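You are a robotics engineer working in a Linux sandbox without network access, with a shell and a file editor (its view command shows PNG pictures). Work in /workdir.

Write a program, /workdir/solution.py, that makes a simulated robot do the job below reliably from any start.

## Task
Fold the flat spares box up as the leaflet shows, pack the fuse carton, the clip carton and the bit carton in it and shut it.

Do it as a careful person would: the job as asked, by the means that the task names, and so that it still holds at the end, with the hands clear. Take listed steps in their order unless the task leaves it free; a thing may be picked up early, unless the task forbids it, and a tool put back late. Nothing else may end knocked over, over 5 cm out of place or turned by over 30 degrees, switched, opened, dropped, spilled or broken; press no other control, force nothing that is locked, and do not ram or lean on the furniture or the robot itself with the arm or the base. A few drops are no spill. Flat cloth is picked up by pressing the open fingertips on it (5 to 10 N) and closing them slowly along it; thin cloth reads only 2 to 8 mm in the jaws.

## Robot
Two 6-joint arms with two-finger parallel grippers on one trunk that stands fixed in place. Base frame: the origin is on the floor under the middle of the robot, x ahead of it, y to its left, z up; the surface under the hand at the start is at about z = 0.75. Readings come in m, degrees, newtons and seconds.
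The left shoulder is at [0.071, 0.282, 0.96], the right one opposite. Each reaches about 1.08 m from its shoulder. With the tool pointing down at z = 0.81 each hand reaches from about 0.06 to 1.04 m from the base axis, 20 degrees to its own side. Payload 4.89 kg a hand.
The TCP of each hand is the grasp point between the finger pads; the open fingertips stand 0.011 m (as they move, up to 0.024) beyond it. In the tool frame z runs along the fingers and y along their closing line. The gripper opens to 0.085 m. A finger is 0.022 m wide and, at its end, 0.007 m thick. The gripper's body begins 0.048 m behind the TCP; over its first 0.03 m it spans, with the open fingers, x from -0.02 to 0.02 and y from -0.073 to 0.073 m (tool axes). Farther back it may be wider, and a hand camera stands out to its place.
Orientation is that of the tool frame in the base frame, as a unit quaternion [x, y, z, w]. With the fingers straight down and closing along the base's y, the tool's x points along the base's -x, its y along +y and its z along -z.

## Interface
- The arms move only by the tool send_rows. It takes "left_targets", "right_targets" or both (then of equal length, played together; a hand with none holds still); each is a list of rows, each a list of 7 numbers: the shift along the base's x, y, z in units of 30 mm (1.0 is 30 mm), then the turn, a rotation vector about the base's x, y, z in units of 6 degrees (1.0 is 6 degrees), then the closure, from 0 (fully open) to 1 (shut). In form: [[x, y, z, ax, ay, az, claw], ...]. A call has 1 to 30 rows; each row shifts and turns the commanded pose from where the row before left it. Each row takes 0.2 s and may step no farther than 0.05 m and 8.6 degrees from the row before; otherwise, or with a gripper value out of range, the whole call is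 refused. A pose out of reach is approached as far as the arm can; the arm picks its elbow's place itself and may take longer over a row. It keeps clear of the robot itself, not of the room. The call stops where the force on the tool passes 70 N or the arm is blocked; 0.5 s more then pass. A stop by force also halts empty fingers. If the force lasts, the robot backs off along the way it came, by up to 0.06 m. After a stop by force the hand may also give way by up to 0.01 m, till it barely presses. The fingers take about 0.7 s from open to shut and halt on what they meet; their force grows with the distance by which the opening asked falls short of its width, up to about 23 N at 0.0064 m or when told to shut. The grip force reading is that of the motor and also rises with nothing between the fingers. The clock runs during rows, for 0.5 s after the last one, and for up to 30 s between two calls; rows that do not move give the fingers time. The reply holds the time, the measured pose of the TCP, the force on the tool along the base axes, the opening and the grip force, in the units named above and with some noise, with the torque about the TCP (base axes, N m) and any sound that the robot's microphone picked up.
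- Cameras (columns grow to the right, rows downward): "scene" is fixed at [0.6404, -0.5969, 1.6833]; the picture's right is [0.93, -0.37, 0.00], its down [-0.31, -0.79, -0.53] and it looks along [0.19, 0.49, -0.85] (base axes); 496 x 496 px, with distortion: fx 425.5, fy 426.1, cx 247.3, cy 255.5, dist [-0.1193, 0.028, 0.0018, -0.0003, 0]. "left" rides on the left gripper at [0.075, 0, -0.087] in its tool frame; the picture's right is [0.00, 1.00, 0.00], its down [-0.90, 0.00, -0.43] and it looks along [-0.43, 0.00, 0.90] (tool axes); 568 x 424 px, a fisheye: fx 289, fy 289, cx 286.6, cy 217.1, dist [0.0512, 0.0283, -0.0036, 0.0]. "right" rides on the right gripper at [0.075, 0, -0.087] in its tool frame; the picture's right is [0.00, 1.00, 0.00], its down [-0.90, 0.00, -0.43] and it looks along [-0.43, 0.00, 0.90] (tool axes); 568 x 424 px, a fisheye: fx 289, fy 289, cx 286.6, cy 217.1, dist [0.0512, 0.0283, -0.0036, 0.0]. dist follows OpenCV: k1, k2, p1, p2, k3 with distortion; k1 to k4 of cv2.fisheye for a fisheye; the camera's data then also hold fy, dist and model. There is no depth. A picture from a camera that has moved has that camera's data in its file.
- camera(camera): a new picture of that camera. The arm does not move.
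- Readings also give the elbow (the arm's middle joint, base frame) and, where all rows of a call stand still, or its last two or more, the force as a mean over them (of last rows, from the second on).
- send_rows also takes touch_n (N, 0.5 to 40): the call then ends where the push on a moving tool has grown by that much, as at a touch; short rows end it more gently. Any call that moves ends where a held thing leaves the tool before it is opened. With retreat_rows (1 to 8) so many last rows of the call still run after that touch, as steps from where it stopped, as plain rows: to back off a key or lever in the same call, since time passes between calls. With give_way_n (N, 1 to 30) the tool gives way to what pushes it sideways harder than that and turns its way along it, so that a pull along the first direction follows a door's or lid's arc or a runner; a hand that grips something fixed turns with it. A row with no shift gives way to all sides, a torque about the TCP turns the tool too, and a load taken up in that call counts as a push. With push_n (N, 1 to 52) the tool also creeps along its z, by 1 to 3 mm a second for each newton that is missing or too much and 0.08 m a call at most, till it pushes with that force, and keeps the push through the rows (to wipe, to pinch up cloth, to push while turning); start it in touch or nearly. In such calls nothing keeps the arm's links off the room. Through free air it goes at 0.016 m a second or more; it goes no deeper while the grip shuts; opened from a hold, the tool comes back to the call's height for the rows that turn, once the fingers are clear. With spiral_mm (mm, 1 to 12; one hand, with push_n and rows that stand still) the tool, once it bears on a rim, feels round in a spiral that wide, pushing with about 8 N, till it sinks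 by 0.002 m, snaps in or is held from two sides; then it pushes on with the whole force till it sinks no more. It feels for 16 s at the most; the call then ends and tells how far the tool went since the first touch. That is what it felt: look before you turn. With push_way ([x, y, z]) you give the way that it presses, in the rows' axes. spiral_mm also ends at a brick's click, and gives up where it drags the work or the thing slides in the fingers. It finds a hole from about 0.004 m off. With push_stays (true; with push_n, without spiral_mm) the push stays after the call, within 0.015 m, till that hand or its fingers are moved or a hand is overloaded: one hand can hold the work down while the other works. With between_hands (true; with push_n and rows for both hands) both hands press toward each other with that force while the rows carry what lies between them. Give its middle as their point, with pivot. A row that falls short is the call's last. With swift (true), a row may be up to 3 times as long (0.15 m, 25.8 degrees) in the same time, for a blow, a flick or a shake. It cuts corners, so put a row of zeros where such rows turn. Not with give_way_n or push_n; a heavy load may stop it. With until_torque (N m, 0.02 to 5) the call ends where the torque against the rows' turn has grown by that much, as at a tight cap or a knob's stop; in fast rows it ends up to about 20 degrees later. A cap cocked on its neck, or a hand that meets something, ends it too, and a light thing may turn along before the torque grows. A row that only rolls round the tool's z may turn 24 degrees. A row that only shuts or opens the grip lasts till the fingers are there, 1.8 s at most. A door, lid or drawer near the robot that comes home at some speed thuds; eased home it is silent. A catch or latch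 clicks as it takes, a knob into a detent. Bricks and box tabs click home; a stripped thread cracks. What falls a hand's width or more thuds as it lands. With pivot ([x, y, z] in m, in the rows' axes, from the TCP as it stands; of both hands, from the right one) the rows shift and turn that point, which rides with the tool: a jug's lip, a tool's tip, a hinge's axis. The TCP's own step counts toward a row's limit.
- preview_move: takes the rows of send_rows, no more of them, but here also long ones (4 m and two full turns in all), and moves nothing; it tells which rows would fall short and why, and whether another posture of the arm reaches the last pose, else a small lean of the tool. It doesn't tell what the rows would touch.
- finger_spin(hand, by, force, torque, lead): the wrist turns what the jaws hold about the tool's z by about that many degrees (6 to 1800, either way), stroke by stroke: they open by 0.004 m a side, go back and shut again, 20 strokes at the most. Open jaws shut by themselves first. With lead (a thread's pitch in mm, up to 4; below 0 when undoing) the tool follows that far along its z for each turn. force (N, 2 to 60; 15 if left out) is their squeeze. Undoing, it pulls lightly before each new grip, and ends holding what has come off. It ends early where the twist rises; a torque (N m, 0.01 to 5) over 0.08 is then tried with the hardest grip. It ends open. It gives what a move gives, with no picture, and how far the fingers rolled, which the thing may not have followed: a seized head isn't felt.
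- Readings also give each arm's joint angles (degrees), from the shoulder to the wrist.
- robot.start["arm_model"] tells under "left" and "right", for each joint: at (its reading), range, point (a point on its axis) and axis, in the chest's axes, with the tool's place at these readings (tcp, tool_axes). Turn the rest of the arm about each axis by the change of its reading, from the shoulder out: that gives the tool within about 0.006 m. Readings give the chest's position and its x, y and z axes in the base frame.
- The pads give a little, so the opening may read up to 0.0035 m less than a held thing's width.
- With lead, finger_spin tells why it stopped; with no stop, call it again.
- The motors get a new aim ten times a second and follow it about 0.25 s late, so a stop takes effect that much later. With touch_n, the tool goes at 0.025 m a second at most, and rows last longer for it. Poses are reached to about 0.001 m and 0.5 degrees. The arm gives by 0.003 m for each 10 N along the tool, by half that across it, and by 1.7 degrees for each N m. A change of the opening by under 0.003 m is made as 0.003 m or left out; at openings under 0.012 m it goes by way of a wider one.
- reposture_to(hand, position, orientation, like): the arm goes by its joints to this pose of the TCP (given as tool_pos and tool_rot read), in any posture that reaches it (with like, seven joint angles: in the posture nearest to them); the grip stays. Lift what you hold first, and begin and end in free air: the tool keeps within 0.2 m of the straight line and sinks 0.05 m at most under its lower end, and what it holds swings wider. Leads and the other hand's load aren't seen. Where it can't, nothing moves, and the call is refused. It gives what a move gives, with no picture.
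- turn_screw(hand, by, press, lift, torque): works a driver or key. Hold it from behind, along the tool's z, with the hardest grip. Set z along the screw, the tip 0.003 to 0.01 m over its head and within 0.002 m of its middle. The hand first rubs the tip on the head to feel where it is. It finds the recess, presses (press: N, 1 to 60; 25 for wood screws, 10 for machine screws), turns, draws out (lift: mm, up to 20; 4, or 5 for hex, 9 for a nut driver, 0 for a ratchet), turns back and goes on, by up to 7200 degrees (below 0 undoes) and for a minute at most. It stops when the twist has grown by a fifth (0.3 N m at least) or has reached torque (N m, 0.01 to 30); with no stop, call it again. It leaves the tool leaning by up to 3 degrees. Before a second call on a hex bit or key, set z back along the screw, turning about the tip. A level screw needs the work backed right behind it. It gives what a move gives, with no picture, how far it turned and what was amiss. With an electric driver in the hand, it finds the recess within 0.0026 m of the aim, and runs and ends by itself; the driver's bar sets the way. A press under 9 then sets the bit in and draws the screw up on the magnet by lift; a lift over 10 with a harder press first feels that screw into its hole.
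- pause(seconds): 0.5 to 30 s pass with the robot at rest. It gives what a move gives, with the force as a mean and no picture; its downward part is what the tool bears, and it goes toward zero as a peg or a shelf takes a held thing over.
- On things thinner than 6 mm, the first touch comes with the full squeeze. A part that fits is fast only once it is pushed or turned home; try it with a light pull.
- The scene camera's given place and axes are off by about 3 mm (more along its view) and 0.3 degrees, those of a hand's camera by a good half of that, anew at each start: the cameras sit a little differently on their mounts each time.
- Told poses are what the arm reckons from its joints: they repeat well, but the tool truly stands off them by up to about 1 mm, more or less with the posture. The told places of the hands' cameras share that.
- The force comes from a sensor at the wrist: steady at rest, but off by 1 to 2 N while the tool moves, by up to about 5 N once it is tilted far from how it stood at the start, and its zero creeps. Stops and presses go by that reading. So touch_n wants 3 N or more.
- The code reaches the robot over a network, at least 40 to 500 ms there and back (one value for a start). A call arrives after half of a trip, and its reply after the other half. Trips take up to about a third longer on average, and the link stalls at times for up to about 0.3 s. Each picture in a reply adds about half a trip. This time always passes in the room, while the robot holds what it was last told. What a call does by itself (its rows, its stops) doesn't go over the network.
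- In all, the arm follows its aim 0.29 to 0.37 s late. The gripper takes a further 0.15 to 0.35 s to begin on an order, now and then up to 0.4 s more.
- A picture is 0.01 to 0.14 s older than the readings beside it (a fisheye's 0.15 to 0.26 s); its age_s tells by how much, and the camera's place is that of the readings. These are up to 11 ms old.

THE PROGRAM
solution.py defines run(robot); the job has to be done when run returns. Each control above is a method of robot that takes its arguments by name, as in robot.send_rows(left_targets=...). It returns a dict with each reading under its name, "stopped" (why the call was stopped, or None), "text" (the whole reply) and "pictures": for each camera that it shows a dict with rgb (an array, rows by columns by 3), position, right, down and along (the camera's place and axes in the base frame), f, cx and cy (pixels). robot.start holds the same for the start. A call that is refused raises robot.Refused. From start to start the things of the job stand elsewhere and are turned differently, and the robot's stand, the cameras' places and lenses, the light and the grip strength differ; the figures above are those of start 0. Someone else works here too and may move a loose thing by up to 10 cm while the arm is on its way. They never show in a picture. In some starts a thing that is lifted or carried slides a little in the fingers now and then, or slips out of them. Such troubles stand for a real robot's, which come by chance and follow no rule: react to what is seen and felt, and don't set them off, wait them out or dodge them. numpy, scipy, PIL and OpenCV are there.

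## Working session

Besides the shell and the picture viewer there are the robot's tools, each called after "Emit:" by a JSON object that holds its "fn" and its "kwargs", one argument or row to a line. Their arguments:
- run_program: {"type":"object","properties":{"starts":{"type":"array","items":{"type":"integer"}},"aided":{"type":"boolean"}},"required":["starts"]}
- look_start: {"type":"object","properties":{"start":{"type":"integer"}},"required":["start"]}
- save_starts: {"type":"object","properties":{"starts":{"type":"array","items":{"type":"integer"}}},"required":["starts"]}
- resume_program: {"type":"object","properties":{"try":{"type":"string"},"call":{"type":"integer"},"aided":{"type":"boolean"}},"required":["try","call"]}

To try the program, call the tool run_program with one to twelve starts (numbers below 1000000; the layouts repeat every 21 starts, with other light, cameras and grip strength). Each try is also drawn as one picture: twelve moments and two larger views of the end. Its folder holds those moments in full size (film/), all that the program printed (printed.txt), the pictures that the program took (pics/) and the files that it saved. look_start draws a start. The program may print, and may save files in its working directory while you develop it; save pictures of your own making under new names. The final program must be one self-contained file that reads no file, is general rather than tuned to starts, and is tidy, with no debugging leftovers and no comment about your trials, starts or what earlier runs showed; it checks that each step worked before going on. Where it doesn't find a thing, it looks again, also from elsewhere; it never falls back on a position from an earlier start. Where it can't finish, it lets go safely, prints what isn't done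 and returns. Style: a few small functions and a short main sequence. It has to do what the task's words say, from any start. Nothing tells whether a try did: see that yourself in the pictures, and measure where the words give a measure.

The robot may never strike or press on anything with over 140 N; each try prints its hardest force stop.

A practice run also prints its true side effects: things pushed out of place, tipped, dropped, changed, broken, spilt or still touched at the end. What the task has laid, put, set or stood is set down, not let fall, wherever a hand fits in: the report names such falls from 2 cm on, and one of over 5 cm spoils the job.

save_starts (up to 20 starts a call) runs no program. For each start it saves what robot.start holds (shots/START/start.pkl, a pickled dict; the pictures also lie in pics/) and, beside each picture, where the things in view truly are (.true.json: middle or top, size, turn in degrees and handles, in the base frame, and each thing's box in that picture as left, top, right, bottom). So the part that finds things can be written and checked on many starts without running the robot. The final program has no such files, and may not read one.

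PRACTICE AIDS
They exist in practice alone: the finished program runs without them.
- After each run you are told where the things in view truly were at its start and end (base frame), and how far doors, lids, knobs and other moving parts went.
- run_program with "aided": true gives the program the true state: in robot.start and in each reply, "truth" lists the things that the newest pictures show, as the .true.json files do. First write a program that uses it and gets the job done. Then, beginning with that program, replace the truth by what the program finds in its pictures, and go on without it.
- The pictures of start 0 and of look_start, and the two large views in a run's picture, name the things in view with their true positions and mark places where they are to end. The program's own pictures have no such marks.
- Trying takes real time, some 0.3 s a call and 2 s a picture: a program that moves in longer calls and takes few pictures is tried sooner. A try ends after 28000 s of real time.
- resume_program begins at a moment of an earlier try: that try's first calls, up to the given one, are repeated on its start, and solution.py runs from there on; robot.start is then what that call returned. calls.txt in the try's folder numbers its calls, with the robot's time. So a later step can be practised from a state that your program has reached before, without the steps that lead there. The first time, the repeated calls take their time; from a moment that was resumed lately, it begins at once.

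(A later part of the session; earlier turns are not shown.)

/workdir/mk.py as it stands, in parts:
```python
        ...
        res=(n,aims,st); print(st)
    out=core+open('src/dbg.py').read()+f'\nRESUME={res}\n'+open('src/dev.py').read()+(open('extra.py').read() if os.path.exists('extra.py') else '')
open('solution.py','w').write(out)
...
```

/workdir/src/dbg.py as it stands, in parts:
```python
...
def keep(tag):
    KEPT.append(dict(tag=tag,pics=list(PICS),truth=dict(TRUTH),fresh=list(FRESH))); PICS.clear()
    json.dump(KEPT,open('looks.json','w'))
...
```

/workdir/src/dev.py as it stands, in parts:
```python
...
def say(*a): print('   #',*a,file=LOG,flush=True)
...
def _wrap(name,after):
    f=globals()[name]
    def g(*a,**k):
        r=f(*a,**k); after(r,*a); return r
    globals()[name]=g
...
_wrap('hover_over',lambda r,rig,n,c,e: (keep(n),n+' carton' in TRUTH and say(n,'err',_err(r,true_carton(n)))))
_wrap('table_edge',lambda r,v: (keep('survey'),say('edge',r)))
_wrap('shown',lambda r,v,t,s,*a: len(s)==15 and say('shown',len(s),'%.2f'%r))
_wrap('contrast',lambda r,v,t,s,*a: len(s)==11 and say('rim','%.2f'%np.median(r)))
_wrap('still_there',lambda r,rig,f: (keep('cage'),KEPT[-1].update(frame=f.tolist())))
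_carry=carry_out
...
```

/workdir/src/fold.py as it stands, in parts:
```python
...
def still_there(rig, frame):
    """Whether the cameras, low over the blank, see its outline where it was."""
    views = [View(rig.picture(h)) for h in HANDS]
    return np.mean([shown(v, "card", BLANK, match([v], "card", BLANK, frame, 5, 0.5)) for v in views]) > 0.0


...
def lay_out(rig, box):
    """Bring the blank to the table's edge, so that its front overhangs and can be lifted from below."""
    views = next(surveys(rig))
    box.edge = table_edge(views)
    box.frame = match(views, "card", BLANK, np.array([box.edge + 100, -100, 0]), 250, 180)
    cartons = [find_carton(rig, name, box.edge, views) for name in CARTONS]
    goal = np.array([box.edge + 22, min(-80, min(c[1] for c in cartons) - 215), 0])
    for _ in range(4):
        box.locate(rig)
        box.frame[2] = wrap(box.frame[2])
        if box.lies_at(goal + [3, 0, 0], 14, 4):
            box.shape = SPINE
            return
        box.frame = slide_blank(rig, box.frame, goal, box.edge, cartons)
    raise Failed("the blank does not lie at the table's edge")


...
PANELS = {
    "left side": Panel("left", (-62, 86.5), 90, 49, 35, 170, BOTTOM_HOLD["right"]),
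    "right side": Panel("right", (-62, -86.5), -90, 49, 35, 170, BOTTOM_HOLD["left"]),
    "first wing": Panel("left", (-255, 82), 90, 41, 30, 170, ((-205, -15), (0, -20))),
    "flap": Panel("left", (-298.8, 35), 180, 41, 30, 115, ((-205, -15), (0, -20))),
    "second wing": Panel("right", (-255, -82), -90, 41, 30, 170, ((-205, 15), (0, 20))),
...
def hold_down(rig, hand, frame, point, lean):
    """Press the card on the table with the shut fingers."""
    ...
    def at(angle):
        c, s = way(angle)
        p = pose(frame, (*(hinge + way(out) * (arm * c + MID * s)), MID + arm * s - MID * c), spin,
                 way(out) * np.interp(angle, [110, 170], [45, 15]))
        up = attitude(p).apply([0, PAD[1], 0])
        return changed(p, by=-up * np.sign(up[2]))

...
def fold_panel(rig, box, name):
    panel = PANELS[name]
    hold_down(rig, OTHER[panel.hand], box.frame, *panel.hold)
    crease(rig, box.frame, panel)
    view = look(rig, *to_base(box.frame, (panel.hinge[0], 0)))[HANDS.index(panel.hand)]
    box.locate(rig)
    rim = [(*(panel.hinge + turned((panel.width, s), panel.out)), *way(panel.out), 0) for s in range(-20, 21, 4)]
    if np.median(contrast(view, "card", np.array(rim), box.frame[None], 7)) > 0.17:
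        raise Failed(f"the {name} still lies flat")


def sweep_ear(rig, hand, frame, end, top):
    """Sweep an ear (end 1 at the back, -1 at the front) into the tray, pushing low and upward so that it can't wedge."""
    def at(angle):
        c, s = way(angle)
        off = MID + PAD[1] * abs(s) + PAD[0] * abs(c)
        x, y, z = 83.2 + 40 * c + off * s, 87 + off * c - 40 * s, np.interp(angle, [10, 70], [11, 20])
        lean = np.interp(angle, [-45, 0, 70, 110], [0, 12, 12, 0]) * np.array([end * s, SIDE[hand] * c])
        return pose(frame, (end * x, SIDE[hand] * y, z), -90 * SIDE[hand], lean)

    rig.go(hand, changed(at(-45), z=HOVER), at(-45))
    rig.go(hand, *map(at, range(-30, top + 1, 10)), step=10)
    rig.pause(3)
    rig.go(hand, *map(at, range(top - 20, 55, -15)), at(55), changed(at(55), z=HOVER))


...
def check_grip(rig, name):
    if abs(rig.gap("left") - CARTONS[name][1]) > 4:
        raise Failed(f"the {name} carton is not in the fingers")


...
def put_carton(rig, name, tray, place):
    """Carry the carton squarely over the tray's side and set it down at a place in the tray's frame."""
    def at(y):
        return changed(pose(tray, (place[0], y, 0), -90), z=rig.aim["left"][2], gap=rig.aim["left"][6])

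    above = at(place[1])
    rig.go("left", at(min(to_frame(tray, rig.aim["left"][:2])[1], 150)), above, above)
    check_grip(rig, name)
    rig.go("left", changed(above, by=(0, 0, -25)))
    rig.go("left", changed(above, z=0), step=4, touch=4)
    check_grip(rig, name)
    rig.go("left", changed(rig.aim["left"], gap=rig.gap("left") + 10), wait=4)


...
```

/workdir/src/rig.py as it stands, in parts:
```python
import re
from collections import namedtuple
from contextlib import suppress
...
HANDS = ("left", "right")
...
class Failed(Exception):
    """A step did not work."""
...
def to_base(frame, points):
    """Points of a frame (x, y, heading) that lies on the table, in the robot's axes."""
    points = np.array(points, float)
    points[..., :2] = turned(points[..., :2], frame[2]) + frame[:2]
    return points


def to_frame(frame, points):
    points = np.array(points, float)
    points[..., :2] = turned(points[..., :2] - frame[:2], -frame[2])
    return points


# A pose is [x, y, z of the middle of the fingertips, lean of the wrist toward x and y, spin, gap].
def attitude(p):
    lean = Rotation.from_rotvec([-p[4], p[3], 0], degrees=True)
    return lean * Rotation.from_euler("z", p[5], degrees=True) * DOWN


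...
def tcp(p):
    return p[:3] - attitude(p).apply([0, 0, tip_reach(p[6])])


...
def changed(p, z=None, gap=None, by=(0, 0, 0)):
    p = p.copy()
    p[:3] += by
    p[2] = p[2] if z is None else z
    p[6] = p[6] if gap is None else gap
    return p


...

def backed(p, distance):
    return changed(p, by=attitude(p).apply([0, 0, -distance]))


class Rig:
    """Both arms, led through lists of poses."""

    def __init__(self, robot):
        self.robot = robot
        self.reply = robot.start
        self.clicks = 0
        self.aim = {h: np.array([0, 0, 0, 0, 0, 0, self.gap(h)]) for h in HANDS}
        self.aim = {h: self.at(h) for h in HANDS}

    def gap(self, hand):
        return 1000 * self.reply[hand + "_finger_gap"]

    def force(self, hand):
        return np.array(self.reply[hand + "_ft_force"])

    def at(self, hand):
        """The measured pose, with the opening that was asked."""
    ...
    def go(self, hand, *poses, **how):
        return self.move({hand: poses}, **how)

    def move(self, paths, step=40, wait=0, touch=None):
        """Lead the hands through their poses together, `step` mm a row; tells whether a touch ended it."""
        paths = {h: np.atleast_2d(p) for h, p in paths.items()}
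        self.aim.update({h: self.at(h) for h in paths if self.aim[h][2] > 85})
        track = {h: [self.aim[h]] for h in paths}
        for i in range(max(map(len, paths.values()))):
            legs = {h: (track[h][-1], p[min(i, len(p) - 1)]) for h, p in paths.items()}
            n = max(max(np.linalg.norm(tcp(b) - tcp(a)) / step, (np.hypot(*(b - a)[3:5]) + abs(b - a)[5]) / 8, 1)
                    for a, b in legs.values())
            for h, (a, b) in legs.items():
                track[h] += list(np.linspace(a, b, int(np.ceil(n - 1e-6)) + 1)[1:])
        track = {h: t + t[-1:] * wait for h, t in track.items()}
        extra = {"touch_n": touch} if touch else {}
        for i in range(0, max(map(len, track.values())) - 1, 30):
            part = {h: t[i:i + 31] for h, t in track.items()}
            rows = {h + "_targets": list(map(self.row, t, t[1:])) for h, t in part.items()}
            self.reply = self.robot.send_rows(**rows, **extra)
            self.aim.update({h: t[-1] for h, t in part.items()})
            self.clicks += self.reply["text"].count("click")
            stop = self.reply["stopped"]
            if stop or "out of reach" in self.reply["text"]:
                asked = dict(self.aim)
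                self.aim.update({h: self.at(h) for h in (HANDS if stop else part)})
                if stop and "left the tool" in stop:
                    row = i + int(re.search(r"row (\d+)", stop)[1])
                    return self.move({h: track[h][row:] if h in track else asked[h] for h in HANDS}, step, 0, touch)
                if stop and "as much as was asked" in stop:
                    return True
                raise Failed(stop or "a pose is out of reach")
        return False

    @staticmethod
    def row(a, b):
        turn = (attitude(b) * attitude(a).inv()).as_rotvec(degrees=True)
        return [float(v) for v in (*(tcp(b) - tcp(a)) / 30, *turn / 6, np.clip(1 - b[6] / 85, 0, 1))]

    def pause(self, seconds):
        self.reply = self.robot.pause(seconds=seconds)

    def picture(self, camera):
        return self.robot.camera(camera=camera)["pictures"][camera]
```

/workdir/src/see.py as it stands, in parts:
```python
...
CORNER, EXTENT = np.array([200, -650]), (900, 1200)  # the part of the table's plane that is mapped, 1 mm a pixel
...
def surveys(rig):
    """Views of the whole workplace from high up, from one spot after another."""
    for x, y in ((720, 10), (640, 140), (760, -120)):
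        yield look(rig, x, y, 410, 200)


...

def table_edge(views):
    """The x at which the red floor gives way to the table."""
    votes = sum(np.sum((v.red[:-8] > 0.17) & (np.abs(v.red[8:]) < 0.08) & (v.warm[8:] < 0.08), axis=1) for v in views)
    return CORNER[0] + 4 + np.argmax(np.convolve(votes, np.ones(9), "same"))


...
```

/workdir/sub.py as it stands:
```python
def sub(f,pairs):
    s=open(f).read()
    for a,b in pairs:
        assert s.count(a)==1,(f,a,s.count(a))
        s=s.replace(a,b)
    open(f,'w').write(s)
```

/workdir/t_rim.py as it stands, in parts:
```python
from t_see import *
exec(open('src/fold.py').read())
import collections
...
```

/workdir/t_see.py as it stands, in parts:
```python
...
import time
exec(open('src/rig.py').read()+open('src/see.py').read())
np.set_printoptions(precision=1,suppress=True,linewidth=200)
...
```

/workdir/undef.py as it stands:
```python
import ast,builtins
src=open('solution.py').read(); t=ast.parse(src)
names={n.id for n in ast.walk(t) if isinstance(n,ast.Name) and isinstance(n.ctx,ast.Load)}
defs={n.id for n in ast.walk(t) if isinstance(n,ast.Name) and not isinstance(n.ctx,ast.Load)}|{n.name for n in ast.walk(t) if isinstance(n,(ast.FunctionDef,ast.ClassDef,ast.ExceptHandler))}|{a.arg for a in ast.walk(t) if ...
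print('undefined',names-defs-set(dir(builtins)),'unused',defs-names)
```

```bash
cd /workdir && python3 - <<'E'
from sub import sub
sub('src/rig.py',[('''import re
from collections''','''"""Fold the flat spares box up at the table's edge, pack the three cartons in it and shut it."""
import re
from collections'''),
('''# A pose is [x, y, z of''','''# ---------------------------------------------------------------- the hands
# A pose is [x, y, z of'''),
('''        self.aim.update({h: self.at(h) for h in paths if self.aim[h][2] > 85})
        track = {h: [self.aim[h]] for h in paths}
        for i in range(max(map(len, paths.values()))):
            legs = {h: (track[h][-1], p[min(i, len(p) - 1)]) for h, p in paths.items()}
            n = max(max(np.linalg.norm(tcp(b) - tcp(a)) / step, (np.hypot(*(b - a)[3:5]) + abs(b - a)[5]) / 8, 1)
                    for a, b in legs.values())
            for h, (a, b) in legs.items():
                track[h] += list(np.linspace(a, b, int(np.ceil(n - 1e-6)) + 1)[1:])
        track = {h: t + t[-1:] * wait for h, t in track.items()}
''','''        self.aim.update({h: self.at(h) for h in paths if self.aim[h][2] > 85})  # in free air, start from the readings
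        track = {h: t + t[-1:] * wait for h, t in in_steps(self.aim, paths, step).items()}
'''),
('''            rows = {h + "_targets": list(map(self.row, t, t[1:])) for h, t in part.items()}''',
 '''            rows = {h + "_targets": list(map(row, t, t[1:])) for h, t in part.items()}'''),
('''                if stop and "left the tool" in stop:
                    row = i + int(re.search(r"row (\\d+)", stop)[1])
                    return self.move({h: track[h][row:] if h in track else asked[h] for h in HANDS}, step, 0, touch)
''','''                if stop and "left the tool" in stop:  # also told when card slides off a finger; grips are checked apart
                    done = i + int(re.search(r"row (\\d+)", stop)[1])
                    return self.move({h: track[h][done:] if h in track else asked[h] for h in HANDS}, step, 0, touch)
'''),
('''    @staticmethod
    def row(a, b):
        turn = (attitude(b) * attitude(a).inv()).as_rotvec(degrees=True)
        return [float(v) for v in (*(tcp(b) - tcp(a)) / 30, *turn / 6, np.clip(1 - b[6] / 85, 0, 1))]

''',''),
('''def backed(p, distance):
    return changed(p, by=attitude(p).apply([0, 0, -distance]))

''','''def backed(p, distance):
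    return changed(p, by=attitude(p).apply([0, 0, -distance]))


def in_steps(starts, paths, step):
    """The hands' paths, filled in with poses one row apart, so that the hands keep time with each other."""
    track = {h: [starts[h]] for h in paths}
    for i in range(max(map(len, paths.values()))):
        legs = {h: (track[h][-1], p[min(i, len(p) - 1)]) for h, p in paths.items()}
        n = max(max(np.linalg.norm(tcp(b) - tcp(a)) / step, (np.hypot(*(b - a)[3:5]) + abs(b - a)[5]) / 8, 1)
                for a, b in legs.values())
        for h, (a, b) in legs.items():
            track[h] += list(np.linspace(a, b, int(np.ceil(n - 1e-6)) + 1)[1:])
    return track


def row(a, b):
    turn = (attitude(b) * attitude(a).inv()).as_rotvec(degrees=True)
    return [float(v) for v in (*(tcp(b) - tcp(a)) / 30, *turn / 6, np.clip(1 - b[6] / 85, 0, 1))]

''')])
sub('src/see.py',[('''def table_edge(views):
    """The x at which the red floor gives way to the table."""
    votes = sum(np.sum((v.red[:-8] > 0.17) & (np.abs(v.red[8:]) < 0.08) & (v.warm[8:] < 0.08), axis=1) for v in views)
    return CORNER[0] + 4 + np.argmax(np.convolve(votes, np.ones(9), "same"))
''','''def find_edge(rig):
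    """The x at which the red floor gives way to the table, and the views that show it."""
    for views in surveys(rig):
        steps = [(v.red[:-8] > 0.17) & (np.abs(v.red[8:]) < 0.08) & (v.warm[8:] < 0.08) for v in views]
        votes = np.convolve(np.sum(steps, axis=(0, 2)), np.ones(9) / 9, "same")
        if votes.max() > 200:
            return CORNER[0] + 4 + np.argmax(votes), views
    raise Failed("the table's edge is not to be seen")
''')])
sub('src/fold.py',[('''    views = next(surveys(rig))
    box.edge = table_edge(views)
''','''    box.edge, views = find_edge(rig)
'''),
('''"""Whether the cameras, low over the blank, see its outline where it was."""''','''"""Whether the cameras, low over the blank, see the little of its outline that they take in where it was."""'''),
(''' for v in views]) > 0.0
''',''' for v in views]) > 0.14
'''),
('''Sweep an ear (end 1 at the back, -1 at the front) into the tray, pushing low and upward so that it can't wedge.''',
 '''Sweep an ear (end 1 at the back, -1 at the front) into the tray, pushing low down so that it can't wedge.'''),
('''    panel = PANELS[name]
    hold_down(''','''    """Crease a panel while the other hand holds the card down, and see that it has left the table's plane."""
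    panel = PANELS[name]
    if to_base(box.frame, panel.hinge)[0] > box.edge - 12:
        raise Failed(f"the {name} does not overhang the table's edge")
    hold_down('''),
('''    above = at(place[1])
    rig.go("left", at(min(to_frame(tray, rig.aim["left"][:2])[1], 150)), above, above)
    check_grip(rig, name)
    rig.go("left", changed(above, by=(0, 0, -25)))
    rig.go("left", changed(above, z=0), step=4, touch=4)
    check_grip(rig, name)
''','''    taken, above = rig.aim["left"], at(place[1])
    rig.go("left", at(min(to_frame(tray, taken[:2])[1], 150)), above, above, wait=1)
    check_grip(rig, name)
    rig.go("left", changed(above, z=0), step=4, touch=4)
    check_grip(rig, name)
    if rig.at("left")[2] > 40:
        rig.go("left", above, above, taken, taken)
        raise Failed(f"the {name} carton has met the tray's rim")
''')])
sub('src/dev.py',[("_wrap('table_edge',lambda r,v: (keep('survey'),say('edge',r)))","_wrap('find_edge',lambda r,v: (keep('survey'),say('edge',r[0])))"),
("_wrap('still_there',lambda r,rig,f: (keep('cage'),KEPT[-1].update(frame=f.tolist())))","_wrap('still_there',lambda r,rig,f: (keep('cage'),KEPT[-1].update(frame=f.tolist()),r or print('NOT STILL THERE')))")])
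E
./mk.py && python3 undef.py; awk 'length>120{print FILENAME": "FNR": "length}' src/rig.py src/see.py src/fold.py src/main.py; grep -n "row" src/rig.py src/fold.py src/see.py | head -20
```

```text
undefined set() unused {'e', 'run', 'pause', 'is_shut', 'lies_at', '__getattr__', 'STARTS', 'move', 'force', 'go', 'pickle', 'shows', '_', 'sample', '__init__', 'EDGE', 'holds'}
src/rig.py:102:    """The hands' paths, filled in with poses one row apart, so that the hands keep time with each other."""
src/rig.py:113:def row(a, b):
src/rig.py:149:        """Lead the hands through their poses together, `step` mm a row; tells whether a touch ended it."""
src/rig.py:156:            rows = {h + "_targets": list(map(row, t, t[1:])) for h, t in part.items()}
src/rig.py:157:            self.reply = self.robot.send_rows(**rows, **extra)
src/rig.py:165:                    done = i + int(re.search(r"row (\d+)", stop)[1])
src/see.py:6:    rows = []
src/see.py:10:        rows += [(*(a + (b - a) * (i + 0.5) / n), *turned((b - a) / length, 90), top) for i in range(n)]
src/see.py:11:    return np.vstack([rows, np.array(rows) * [1, -1, 1, -1, 1]])
```

Emit:
{"fn": "run_program", "kwargs": {
  "starts": [42,43,45,46,48,49,55,56,57,58,60,62],
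  "aided": true
}}

```text
start 42: the program ran to its end; ended at 557 s after 233 calls; force stops 0; side effects: none; picture: runs/053_start42/film.png
truly, at the start (base frame, m): flat spares box middle [0.644, -0.203, 0.751], turned -26.0 degrees; fuse carton middle [0.633, 0.207, 0.769], turned -74.0 degrees; flat spares box inside top [0.644, -0.201, 0.753], turned -26.0 degrees; clip carton middle [0.71, 0.235, 0.769], turned -70.0 degrees; bit carton middle [0.787, 0.264, 0.768], turned -66.0 degrees; flat spares box right side middle [0.743, -0.252, 0.751], turned to 0.0 degrees (shut 90.0, open 0.0); flat spares box front wall middle [0.594, -0.303, 0.751], turned to -0.0 degrees (shut 90.0, open 0.0); flat spares box right front ear middle [0.693, -0.353, 0.751], turned to -0.0 degrees (shut 90.0, open 0.0); flat spares box wall top middle [0.582, -0.328, 0.751], turned to -0.0 degrees (shut 90.0, open 0.0); flat spares box inner wall middle [0.57, -0.352, 0.751], turned to -0.0 degrees (shut 90.0, open 0.0); spares board middle [0.71, 0.235, 0.754], turned -70.0 degrees; flat spares box back wall middle [0.693, -0.103, 0.751], turned to -0.0 degrees (shut 90.0, open 0.0); flat spares box right back ear middle [0.792, -0.153, 0.751], turned to 0.0 degrees (shut 90.0, open 0.0); flat spares box left side middle [0.544, -0.154, 0.751], turned to 0.0 degrees (shut 90.0, open 0.0); flat spares box left front ear middle [0.494, -0.255, 0.751], turned to -0.0 degrees (shut 90.0, open 0.0); flat spares box left back ear middle [0.593, -0.055, 0.751], turned to 0.0 degrees (shut 90.0, open 0.0)
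truly, at the end (base frame, m): flat spares box left lid wing middle [0.663, -0.153, 0.781], turned to 97.9 degrees (shut 90.0, open 0.0); flat spares box right lid wing middle [0.691, 0.004, 0.781], turned to 94.7 degrees (shut 90.0, open 0.0); flat spares box left side middle [0.666, -0.161, 0.776], turned to 89.9 degrees (shut 90.0, open 0.0); flat spares box right side middle [0.696, 0.01, 0.776], turned to 89.9 degrees (shut 90.0, open 0.0); flat spares box lid middle [0.674, -0.074, 0.8], turned to 93.0 degrees (shut 90.0, open 0.0); flat spares box wall top middle [0.763, -0.09, 0.801], turned to 81.7 degrees (shut 90.0, open 0.0); flat spares box inner wall middle [0.759, -0.089, 0.777], turned to 97.3 degrees (shut 90.0, open 0.0); flat spares box front wall middle [0.766, -0.091, 0.776], turned to 89.5 degrees (shut 90.0, open 0.0); flat spares box back wall middle [0.595, -0.061, 0.776], turned to 87.5 degrees (shut 90.0, open 0.0); spares board middle [0.71, 0.235, 0.754], turned -70.0 degrees; big cross-head screwdriver middle [0.795, -0.575, 0.76], turned -72.0 degrees
truly, parts that move: flat spares box right side turns from 90 (shut) to 0 (open) degrees: 0 at the start, 0 to 158.6 on the way, 89.9 at the end; flat spares box front wall turns from 90 (shut) to 0 (open) degrees: -0 at the start, -1.2 to 90.5 on the way, 89.5 at the end; flat spares box right front ear turns from 90 (shut) to 0 (open) degrees: -0 at the start, -71.3 to 146.2 on the way, 89.6 at the end; flat spares box wall top turns from 90 (shut) to 0 (open) degrees: -0 at the start, -0 to 97.5 on the way, 81.7 at the end; flat spares box inner wall turns from 90 (shut) to 0 (open) degrees: -0 at the start, -0 to 99.9 on the way, 97.3 at the end; flat spares box back wall turns from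 90 (shut) to 0 (open) degrees: -0 at the start, -0.4 to 90.5 on the way, 87.5 at the end; flat spares box right back ear turns from 90 (shut) to 0 (open) degrees: 0 at the start, -71.3 to 155.6 on the way, 89.4 at the end; flat spares box left side turns from 90 (shut) to 0 (open) degrees: 0 at the start, 0 to 156.7 on the way, 89.9 at the end
feel: true-seen 0.5 true-felt 1.7
seen err mean [0.7 2.5 0.4] max [2.  4.1 0.6]
233 shut    box(0,-4,0,h180,t0) L=90 R=90 lf=90 rf=90 lb=89 rb=89 T=82 I=97 lid=93 lw=98 rw=95 fl=87

start 43: the program ran to its end; ended at 614 s after 265 calls; force stops 0; side effects: none; picture: runs/053_start43/film.png
truly, at the start (base frame, m): flat spares box middle [0.707, -0.218, 0.751], turned -8.0 degrees; fuse carton middle [0.689, 0.229, 0.769], turned -100.0 degrees; flat spares box inside top [0.707, -0.216, 0.753], turned -8.0 degrees; clip carton middle [0.771, 0.221, 0.769], turned -96.0 degrees; bit carton middle [0.852, 0.213, 0.768], turned -92.0 degrees; flat spares box front wall middle [0.691, -0.328, 0.751], turned to -0.0 degrees (shut 90.0, open 0.0); flat spares box left side middle [0.596, -0.202, 0.751], turned to 0.0 degrees (shut 90.0, open 0.0); flat spares box left front ear middle [0.581, -0.314, 0.751], turned to -0.0 degrees (shut 90.0, open 0.0); flat spares box wall top middle [0.687, -0.356, 0.751], turned to -0.0 degrees (shut 90.0, open 0.0); flat spares box inner wall middle [0.683, -0.383, 0.751], turned to 0.0 degrees (shut 90.0, open 0.0); flat spares box right side middle [0.817, -0.234, 0.751], turned to 0.0 degrees (shut 90.0, open 0.0); flat spares box right front ear middle [0.8, -0.345, 0.751], turned to -0.0 degrees (shut 90.0, open 0.0); flat spares box back wall middle [0.722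, -0.108, 0.751], turned to -0.0 degrees (shut 90.0, open 0.0); flat spares box left back ear middle [0.612, -0.093, 0.751], turned to 0.0 degrees (shut 90.0, open 0.0); spares board middle [0.771, 0.221, 0.754], turned -96.0 degrees; steel parts dish middle [0.73, 0.54, 0.762], turned -90.0 degrees
truly, at the end (base frame, m): flat spares box right lid wing middle [0.695, 0.003, 0.781], turned to 96.4 degrees (shut 90.0, open 0.0); flat spares box left lid wing middle [0.664, -0.154, 0.781], turned to 95.4 degrees (shut 90.0, open 0.0); flat spares box right side middle [0.7, 0.009, 0.776], turned to 90.3 degrees (shut 90.0, open 0.0); flat spares box left side middle [0.667, -0.161, 0.776], turned to 90.2 degrees (shut 90.0, open 0.0); flat spares box lid middle [0.677, -0.075, 0.8], turned to 92.8 degrees (shut 90.0, open 0.0); flat spares box wall top middle [0.765, -0.092, 0.801], turned to 82.1 degrees (shut 90.0, open 0.0); flat spares box lid flap middle [0.757, -0.09, 0.779], turned to 86.9 degrees (shut 90.0, open 0.0); flat spares box inner wall middle [0.762, -0.091, 0.777], turned to 97.0 degrees (shut 90.0, open 0.0); flat spares box back wall middle [0.597, -0.059, 0.776], turned to 87.6 degrees (shut 90.0, open 0.0); flat spares box front wall middle [0.769, -0.092, 0.776], turned to 89.5 degrees (shut 90.0, open 0.0); spares board middle [0.771, 0.221, 0.754], turned -96.0 degrees
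truly, parts that move: flat spares box front wall turns from 90 (shut) to 0 (open) degrees: -0 at the start, -1.2 to 90.6 on the way, 89.5 at the end; flat spares box left side turns from 90 (shut) to 0 (open) degrees: 0 at the start, 0 to 157.9 on the way, 90.2 at the end; flat spares box left front ear turns from 90 (shut) to 0 (open) degrees: -0 at the start, -69 to 143.9 on the way, 89.6 at the end; flat spares box wall top turns from 90 (shut) to 0 (open) degrees: -0 at the start, -0 to 97.8 on the way, 82.1 at the end; flat spares box inner wall turns from 90 (shut) to 0 (open) degrees: 0 at the start, 0 to 109.6 on the way, 97 at the end; flat spares box right side turns from 90 (shut) to 0 (open) degrees: 0 at the start, 0 to 157.4 on the way, 90.3 at the end; flat spares box right front ear turns from 90 (shut) to 0 (open) degrees: -0 at the start, -66.8 to 141.6 on the way, 89.6 at the end; flat spares box back wall turns from 90 (shut) to 0 (open) degrees: -0 at the start, -1.7 to 90.6 on the way, 87.6 at the end
Trying to fold the right ears: an ear has not stayed in.
feel: true-seen 7.9 true-felt 2.2
Trying to pack the fuse carton: the fuse carton is not in the fingers.
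seen err mean [3.3 1.2 0.3] max [6.4 2.  0.6]
265 shut    box(2,2,0,h180,t0) L=90 R=90 lf=90 rf=90 lb=91 rb=91 T=82 I=97 lid=93 lw=95 rw=96 fl=87

start 45: the program ran to its end; ended at 604 s after 248 calls; force stops 0; side effects: none; picture: runs/053_start45/film.png
truly, at the start (base frame, m): flat spares box middle [0.793, -0.038, 0.751], turned 145.0 degrees; fuse carton middle [0.639, 0.306, 0.769], turned -113.0 degrees; flat spares box inside top [0.792, -0.039, 0.753], turned 145.0 degrees; clip carton middle [0.716, 0.279, 0.769], turned -109.0 degrees; bit carton middle [0.794, 0.252, 0.768], turned -105.0 degrees; flat spares box lid middle [0.667, -0.215, 0.751], turned to 0.0 degrees (shut 90.0, open 0.0); flat spares box right lid wing middle [0.583, -0.159, 0.751], turned to 0.0 degrees (shut 90.0, open 0.0); flat spares box back wall middle [0.728, -0.128, 0.751], turned to 0.0 degrees (shut 90.0, open 0.0); flat spares box lid flap middle [0.609, -0.298, 0.751], turned to -0.0 degrees (shut 90.0, open 0.0); flat spares box right back ear middle [0.638, -0.064, 0.751], turned to 0.0 degrees (shut 90.0, open 0.0); flat spares box left lid wing middle [0.748, -0.276, 0.751], turned to 0.0 degrees (shut 90.0, open 0.0); flat spares box left back ear middle [0.819, -0.192, 0.751], turned to 0.0 degrees (shut 90.0, open 0.0); flat spares box right side middle [0.702, 0.027, 0.751], turned to -0.0 degrees (shut 90.0, open 0.0); spares board middle [0.716, 0.279, 0.754], turned -109.0 degrees; flat spares box left side middle [0.884, -0.102, 0.751], turned to 0.0 degrees (shut 90.0, open 0.0); flat spares box front wall middle [0.857, 0.053, 0.751], turned to -0.0 degrees (shut 90.0, open 0.0)
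truly, at the end (base frame, m): flat spares box right lid wing middle [0.691, 0.004, 0.782], turned to 95.4 degrees (shut 90.0, open 0.0); flat spares box left lid wing middle [0.662, -0.154, 0.782], turned to 96.2 degrees (shut 90.0, open 0.0); flat spares box left side middle [0.665, -0.161, 0.776], turned to 89.9 degrees (shut 90.0, open 0.0); flat spares box right side middle [0.696, 0.009, 0.776], turned to 90.3 degrees (shut 90.0, open 0.0); flat spares box lid middle [0.674, -0.074, 0.801], turned to 92.2 degrees (shut 90.0, open 0.0); flat spares box wall top middle [0.763, -0.091, 0.801], turned to 82.5 degrees (shut 90.0, open 0.0); flat spares box lid flap middle [0.755, -0.089, 0.781], turned to 87.4 degrees (shut 90.0, open 0.0); flat spares box inner wall middle [0.759, -0.09, 0.777], turned to 96.6 degrees (shut 90.0, open 0.0); flat spares box front wall middle [0.766, -0.091, 0.776], turned to 89.5 degrees (shut 90.0, open 0.0); flat spares box back wall middle [0.594, -0.06, 0.776], turned to 87.5 degrees (shut 90.0, open 0.0); spares board middle [0.716, 0.279, 0.754], turned -109.0 degrees; big cross-head screwdriver middle [0.845, -0.525, 0.76], turned -72.0 degrees
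truly, parts that move: flat spares box lid turns from 90 (shut) to 0 (open) degrees: 0 at the start, -1.2 to 92.2 on the way, 92.2 at the end; flat spares box right lid wing turns from 90 (shut) to 0 (open) degrees: 0 at the start, 0 to 162.3 on the way, 95.4 at the end; flat spares box back wall turns from 90 (shut) to 0 (open) degrees: 0 at the start, -1.7 to 90.6 on the way, 87.5 at the end; flat spares box lid flap turns from 90 (shut) to 0 (open) degrees: -0 at the start, -0 to 102.3 on the way, 87.4 at the end; flat spares box right back ear turns from 90 (shut) to 0 (open) degrees: 0 at the start, -70.2 to 161.7 on the way, 90.5 at the end; flat spares box left lid wing turns from 90 (shut) to 0 (open) degrees: 0 at the start, 0 to 163.7 on the way, 96.2 at the end; flat spares box left back ear turns from 90 (shut) to 0 (open) degrees: 0 at the start, -67.7 to 159.9 on the way, 90.3 at the end; flat spares box right side turns from 90 (shut) to 0 (open) degrees: -0 at the start, -0 to 158.3 on the way, 90.3 at the end
feel: true-seen 6.5 true-felt 2.9
seen err mean [3.2 0.5 0.4] max [4.9 2.3 0.7]
248 shut    box(3,0,0,h-180,t0) L=90 R=90 lf=90 rf=90 lb=90 rb=90 T=82 lid=92 lw=96 rw=95 fl=87

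start 46: the program ran to its end; ended at 585 s after 253 calls; force stops 0; side effects: none; picture: runs/053_start46/film.png
truly, at the start (base frame, m): flat spares box middle [0.735, -0.228, 0.751], turned -8.0 degrees; fuse carton middle [0.833, 0.216, 0.769], turned 77.0 degrees; flat spares box inside top [0.735, -0.226, 0.753], turned -8.0 degrees; clip carton middle [0.752, 0.228, 0.769], turned 81.0 degrees; bit carton middle [0.671, 0.241, 0.768], turned 85.0 degrees; flat spares box left side middle [0.625, -0.213, 0.751], turned to 0.0 degrees (shut 90.0, open 0.0); flat spares box left front ear middle [0.61, -0.325, 0.751], turned to -0.0 degrees (shut 90.0, open 0.0); flat spares box front wall middle [0.72, -0.338, 0.751], turned to -0.0 degrees (shut 90.0, open 0.0); flat spares box wall top middle [0.716, -0.366, 0.751], turned to -0.0 degrees (shut 90.0, open 0.0); flat spares box left back ear middle [0.64, -0.103, 0.751], turned to 0.0 degrees (shut 90.0, open 0.0); flat spares box inner wall middle [0.712, -0.393, 0.751], turned to -0.0 degrees (shut 90.0, open 0.0); flat spares box back wall middle [0.75, -0.118, 0.751], turned to -0.0 degrees (shut 90.0, open 0.0); flat spares box right side middle [0.845, -0.243, 0.751], turned to 0.0 degrees (shut 90.0, open 0.0); spares board middle [0.752, 0.228, 0.754], turned 81.0 degrees; flat spares box right front ear middle [0.83, -0.355, 0.751], turned to -0.0 degrees (shut 90.0, open 0.0); steel parts dish middle [0.73, 0.54, 0.762], turned -90.0 degrees
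truly, at the end (base frame, m): flat spares box right lid wing middle [0.692, 0.003, 0.781], turned to 96.8 degrees (shut 90.0, open 0.0); flat spares box left lid wing middle [0.663, -0.154, 0.781], turned to 94.7 degrees (shut 90.0, open 0.0); flat spares box right side middle [0.697, 0.009, 0.776], turned to 89.9 degrees (shut 90.0, open 0.0); flat spares box left side middle [0.665, -0.161, 0.776], turned to 89.9 degrees (shut 90.0, open 0.0); flat spares box lid middle [0.674, -0.075, 0.8], turned to 92.9 degrees (shut 90.0, open 0.0); flat spares box wall top middle [0.763, -0.092, 0.801], turned to 82.7 degrees (shut 90.0, open 0.0); flat spares box inner wall middle [0.76, -0.091, 0.777], turned to 96.4 degrees (shut 90.0, open 0.0); flat spares box front wall middle [0.767, -0.092, 0.776], turned to 89.5 degrees (shut 90.0, open 0.0); flat spares box back wall middle [0.595, -0.06, 0.776], turned to 87.5 degrees (shut 90.0, open 0.0); spares board middle [0.752, 0.228, 0.754], turned 81.0 degrees
truly, parts that move: flat spares box left side turns from 90 (shut) to 0 (open) degrees: 0 at the start, 0 to 157.8 on the way, 89.9 at the end; flat spares box left front ear turns from 90 (shut) to 0 (open) degrees: -0 at the start, -68.6 to 144.8 on the way, 89.6 at the end; flat spares box front wall turns from 90 (shut) to 0 (open) degrees: -0 at the start, -1.3 to 90.5 on the way, 89.5 at the end; flat spares box wall top turns from 90 (shut) to 0 (open) degrees: -0 at the start, -0 to 97.7 on the way, 82.7 at the end; flat spares box left back ear turns from 90 (shut) to 0 (open) degrees: 0 at the start, -68.6 to 158.3 on the way, 90.2 at the end; flat spares box inner wall turns from 90 (shut) to 0 (open) degrees: -0 at the start, -0 to 99.7 on the way, 96.4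 at the end; flat spares box back wall turns from 90 (shut) to 0 (open) degrees: -0 at the start, -1.5 to 90.5 on the way, 87.5 at the end; flat spares box right side turns from 90 (shut) to 0 (open) degrees: 0 at the start, 0 to 157.7 on the way, 89.9 at the end
feel: true-seen 4.3 true-felt 2.3
Trying to pack the bit carton: the bit carton is not in the fingers.
seen err mean [1.  1.  0.5] max [2.3 1.4 1.1]
253 shut    box(-1,1,0,h179,t0) L=90 R=90 lf=90 rf=90 lb=90 rb=90 T=83 lid=93 lw=95 rw=97 fl=87

start 48: the program ran to its end; ended at 576 s after 234 calls; force stops 0; side effects: none; picture: runs/053_start48/film.png
truly, at the start (base frame, m): flat spares box middle [0.76, -0.192, 0.751], turned 27.0 degrees; fuse carton middle [0.78, 0.204, 0.769], turned -4.0 degrees; flat spares box inside top [0.759, -0.191, 0.753], turned 27.0 degrees; clip carton middle [0.78, 0.286, 0.769], turned 0.0 degrees; bit carton middle [0.779, 0.368, 0.768], turned 4.0 degrees; flat spares box left side middle [0.661, -0.243, 0.751], turned to 0.0 degrees (shut 90.0, open 0.0); spares board middle [0.78, 0.286, 0.754], turned 0.0 degrees; flat spares box left back ear middle [0.611, -0.144, 0.751], turned to 0.0 degrees (shut 90.0, open 0.0); flat spares box left front ear middle [0.713, -0.343, 0.751], turned to -0.0 degrees (shut 90.0, open 0.0); flat spares box back wall middle [0.709, -0.093, 0.751], turned to -0.0 degrees (shut 90.0, open 0.0); flat spares box left lid wing middle [0.57, -0.042, 0.751], turned to 0.0 degrees (shut 90.0, open 0.0); flat spares box front wall middle [0.811, -0.291, 0.751], turned to -0.0 degrees (shut 90.0, open 0.0); flat spares box wall top middle [0.824, -0.316, 0.751], turned to -0.0 degrees (shut 90.0, open 0.0);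 flat spares box lid flap middle [0.615, 0.091, 0.751], turned to 0.0 degrees (shut 90.0, open 0.0); flat spares box lid middle [0.661, 0.001, 0.751], turned to -0.0 degrees (shut 90.0, open 0.0); flat spares box inner wall middle [0.836, -0.34, 0.751], turned to 0.0 degrees (shut 90.0, open 0.0)
truly, at the end (base frame, m): flat spares box right lid wing middle [0.707, 0.004, 0.781], turned to 95.1 degrees (shut 90.0, open 0.0); flat spares box left lid wing middle [0.68, -0.155, 0.781], turned to 94.3 degrees (shut 90.0, open 0.0); flat spares box right side middle [0.712, 0.009, 0.776], turned to 90.4 degrees (shut 90.0, open 0.0); flat spares box left side middle [0.683, -0.161, 0.776], turned to 89.9 degrees (shut 90.0, open 0.0); flat spares box lid middle [0.69, -0.075, 0.8], turned to 93.1 degrees (shut 90.0, open 0.0); flat spares box wall top middle [0.78, -0.09, 0.801], turned to 81.2 degrees (shut 90.0, open 0.0); flat spares box inner wall middle [0.776, -0.089, 0.777], turned to 97.8 degrees (shut 90.0, open 0.0); flat spares box front wall middle [0.783, -0.091, 0.776], turned to 89.5 degrees (shut 90.0, open 0.0); flat spares box back wall middle [0.611, -0.061, 0.776], turned to 87.5 degrees (shut 90.0, open 0.0); spares board middle [0.78, 0.286, 0.754], turned 0.0 degrees; big cross-head screwdriver middle [0.895, -0.525, 0.76], turned -72.0 degrees
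truly, parts that move: flat spares box left side turns from 90 (shut) to 0 (open) degrees: 0 at the start, 0 to 156 on the way, 89.9 at the end; flat spares box left back ear turns from 90 (shut) to 0 (open) degrees: 0 at the start, -62.7 to 160.9 on the way, 89.5 at the end; flat spares box left front ear turns from 90 (shut) to 0 (open) degrees: -0 at the start, -62.7 to 146.8 on the way, 89.6 at the end; flat spares box back wall turns from 90 (shut) to 0 (open) degrees: -0 at the start, -1.8 to 90.5 on the way, 87.5 at the end; flat spares box left lid wing turns from 90 (shut) to 0 (open) degrees: 0 at the start, 0 to 160.6 on the way, 94.3 at the end; flat spares box front wall turns from 90 (shut) to 0 (open) degrees: -0 at the start, -1.4 to 90.6 on the way, 89.5 at the end; flat spares box wall top turns from 90 (shut) to 0 (open) degrees: -0 at the start, -0.1 to 97.9 on the way, 81.2 at the end; flat spares box lid flap turns from 90 (shut) to 0 (open) degrees: 0 at the start, 0 to 103.8 on the way, 86.6 at the end
feel: true-seen 3.0 true-felt 1.3
seen err mean [1.8 0.5 0.3] max [2.3 1.6 0.7]
234 shut    box(2,0,0,h180,t0) L=90 R=90 lf=90 rf=90 lb=90 rb=90 F=90 T=81 I=98 B=88 lid=93 lw=94 rw=95 fl=87

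start 49: the program ran to its end; ended at 571 s after 232 calls; force stops 0; side effects: none; picture: runs/053_start49/film.png
truly, at the start (base frame, m): flat spares box middle [0.808, -0.271, 0.751], turned -10.0 degrees; fuse carton middle [0.743, 0.175, 0.769], turned -83.0 degrees; flat spares box inside top [0.809, -0.269, 0.753], turned -10.0 degrees; clip carton middle [0.823, 0.191, 0.769], turned -79.0 degrees; bit carton middle [0.904, 0.206, 0.768], turned -75.0 degrees; flat spares box left side middle [0.699, -0.251, 0.751], turned to 0.0 degrees (shut 90.0, open 0.0); flat spares box left back ear middle [0.719, -0.142, 0.751], turned to 0.0 degrees (shut 90.0, open 0.0); flat spares box left front ear middle [0.679, -0.361, 0.751], turned to -0.0 degrees (shut 90.0, open 0.0); flat spares box left lid wing middle [0.749, -0.036, 0.751], turned to 0.0 degrees (shut 90.0, open 0.0); flat spares box back wall middle [0.829, -0.161, 0.751], turned to -0.0 degrees (shut 90.0, open 0.0); flat spares box front wall middle [0.788, -0.38, 0.751], turned to -0.0 degrees (shut 90.0, open 0.0); flat spares box lid middle [0.848, -0.057, 0.751], turned to 0.0 degrees (shut 90.0, open 0.0); flat spares box wall top middle [0.783, -0.408, 0.751], turned to -0.0 degrees (shut 90.0, open 0.0); flat spares box inner wall middle [0.779, -0.435, 0.751], turned to 0.0 degrees (shut 90.0, open 0.0); flat spares box right side middle [0.918, -0.291, 0.751], turned to 0.0 degrees (shut 90.0, open 0.0); flat spares box right back ear middle [0.938, -0.182, 0.751], turned to 0.0 degrees (shut 90.0, open 0.0)
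truly, at the end (base frame, m): flat spares box right lid wing middle [0.71, 0.003, 0.781], turned to 97.3 degrees (shut 90.0, open 0.0); flat spares box left lid wing middle [0.682, -0.155, 0.781], turned to 92.8 degrees (shut 90.0, open 0.0); flat spares box right side middle [0.715, 0.009, 0.776], turned to 89.6 degrees (shut 90.0, open 0.0); flat spares box left side middle [0.685, -0.161, 0.776], turned to 89.9 degrees (shut 90.0, open 0.0); flat spares box lid middle [0.693, -0.075, 0.8], turned to 92.9 degrees (shut 90.0, open 0.0); flat spares box wall top middle [0.782, -0.09, 0.801], turned to 81.9 degrees (shut 90.0, open 0.0); flat spares box inner wall middle [0.778, -0.09, 0.777], turned to 97.2 degrees (shut 90.0, open 0.0); flat spares box back wall middle [0.614, -0.061, 0.776], turned to 87.5 degrees (shut 90.0, open 0.0); flat spares box front wall middle [0.785, -0.091, 0.776], turned to 89.5 degrees (shut 90.0, open 0.0); spares board middle [0.823, 0.191, 0.754], turned -79.0 degrees
truly, parts that move: flat spares box left side turns from 90 (shut) to 0 (open) degrees: 0 at the start, 0 to 157.6 on the way, 89.9 at the end; flat spares box left back ear turns from 90 (shut) to 0 (open) degrees: 0 at the start, -68 to 155.3 on the way, 89.4 at the end; flat spares box left front ear turns from 90 (shut) to 0 (open) degrees: -0 at the start, -68 to 147 on the way, 89.6 at the end; flat spares box left lid wing turns from 90 (shut) to 0 (open) degrees: 0 at the start, 0 to 158 on the way, 92.8 at the end; flat spares box back wall turns from 90 (shut) to 0 (open) degrees: -0 at the start, -1.6 to 90.5 on the way, 87.5 at the end; flat spares box front wall turns from 90 (shut) to 0 (open) degrees: -0 at the start, -1.3 to 90.5 on the way, 89.5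 at the end; flat spares box lid turns from 90 (shut) to 0 (open) degrees: 0 at the start, -1.6 to 92.9 on the way, 92.9 at the end; flat spares box wall top turns from 90 (shut) to 0 (open) degrees: -0 at the start, -0 to 97.7 on the way, 81.9 at the end
feel: true-seen 2.0 true-felt 2.1
seen err mean [1.1 2.7 0.4] max [2.2 3.5 0.9]
232 shut    box(1,3,0,h-180,t0) L=90 R=90 lf=90 rf=90 lb=89 rb=89 T=82 lid=93 lw=93 rw=97 fl=87

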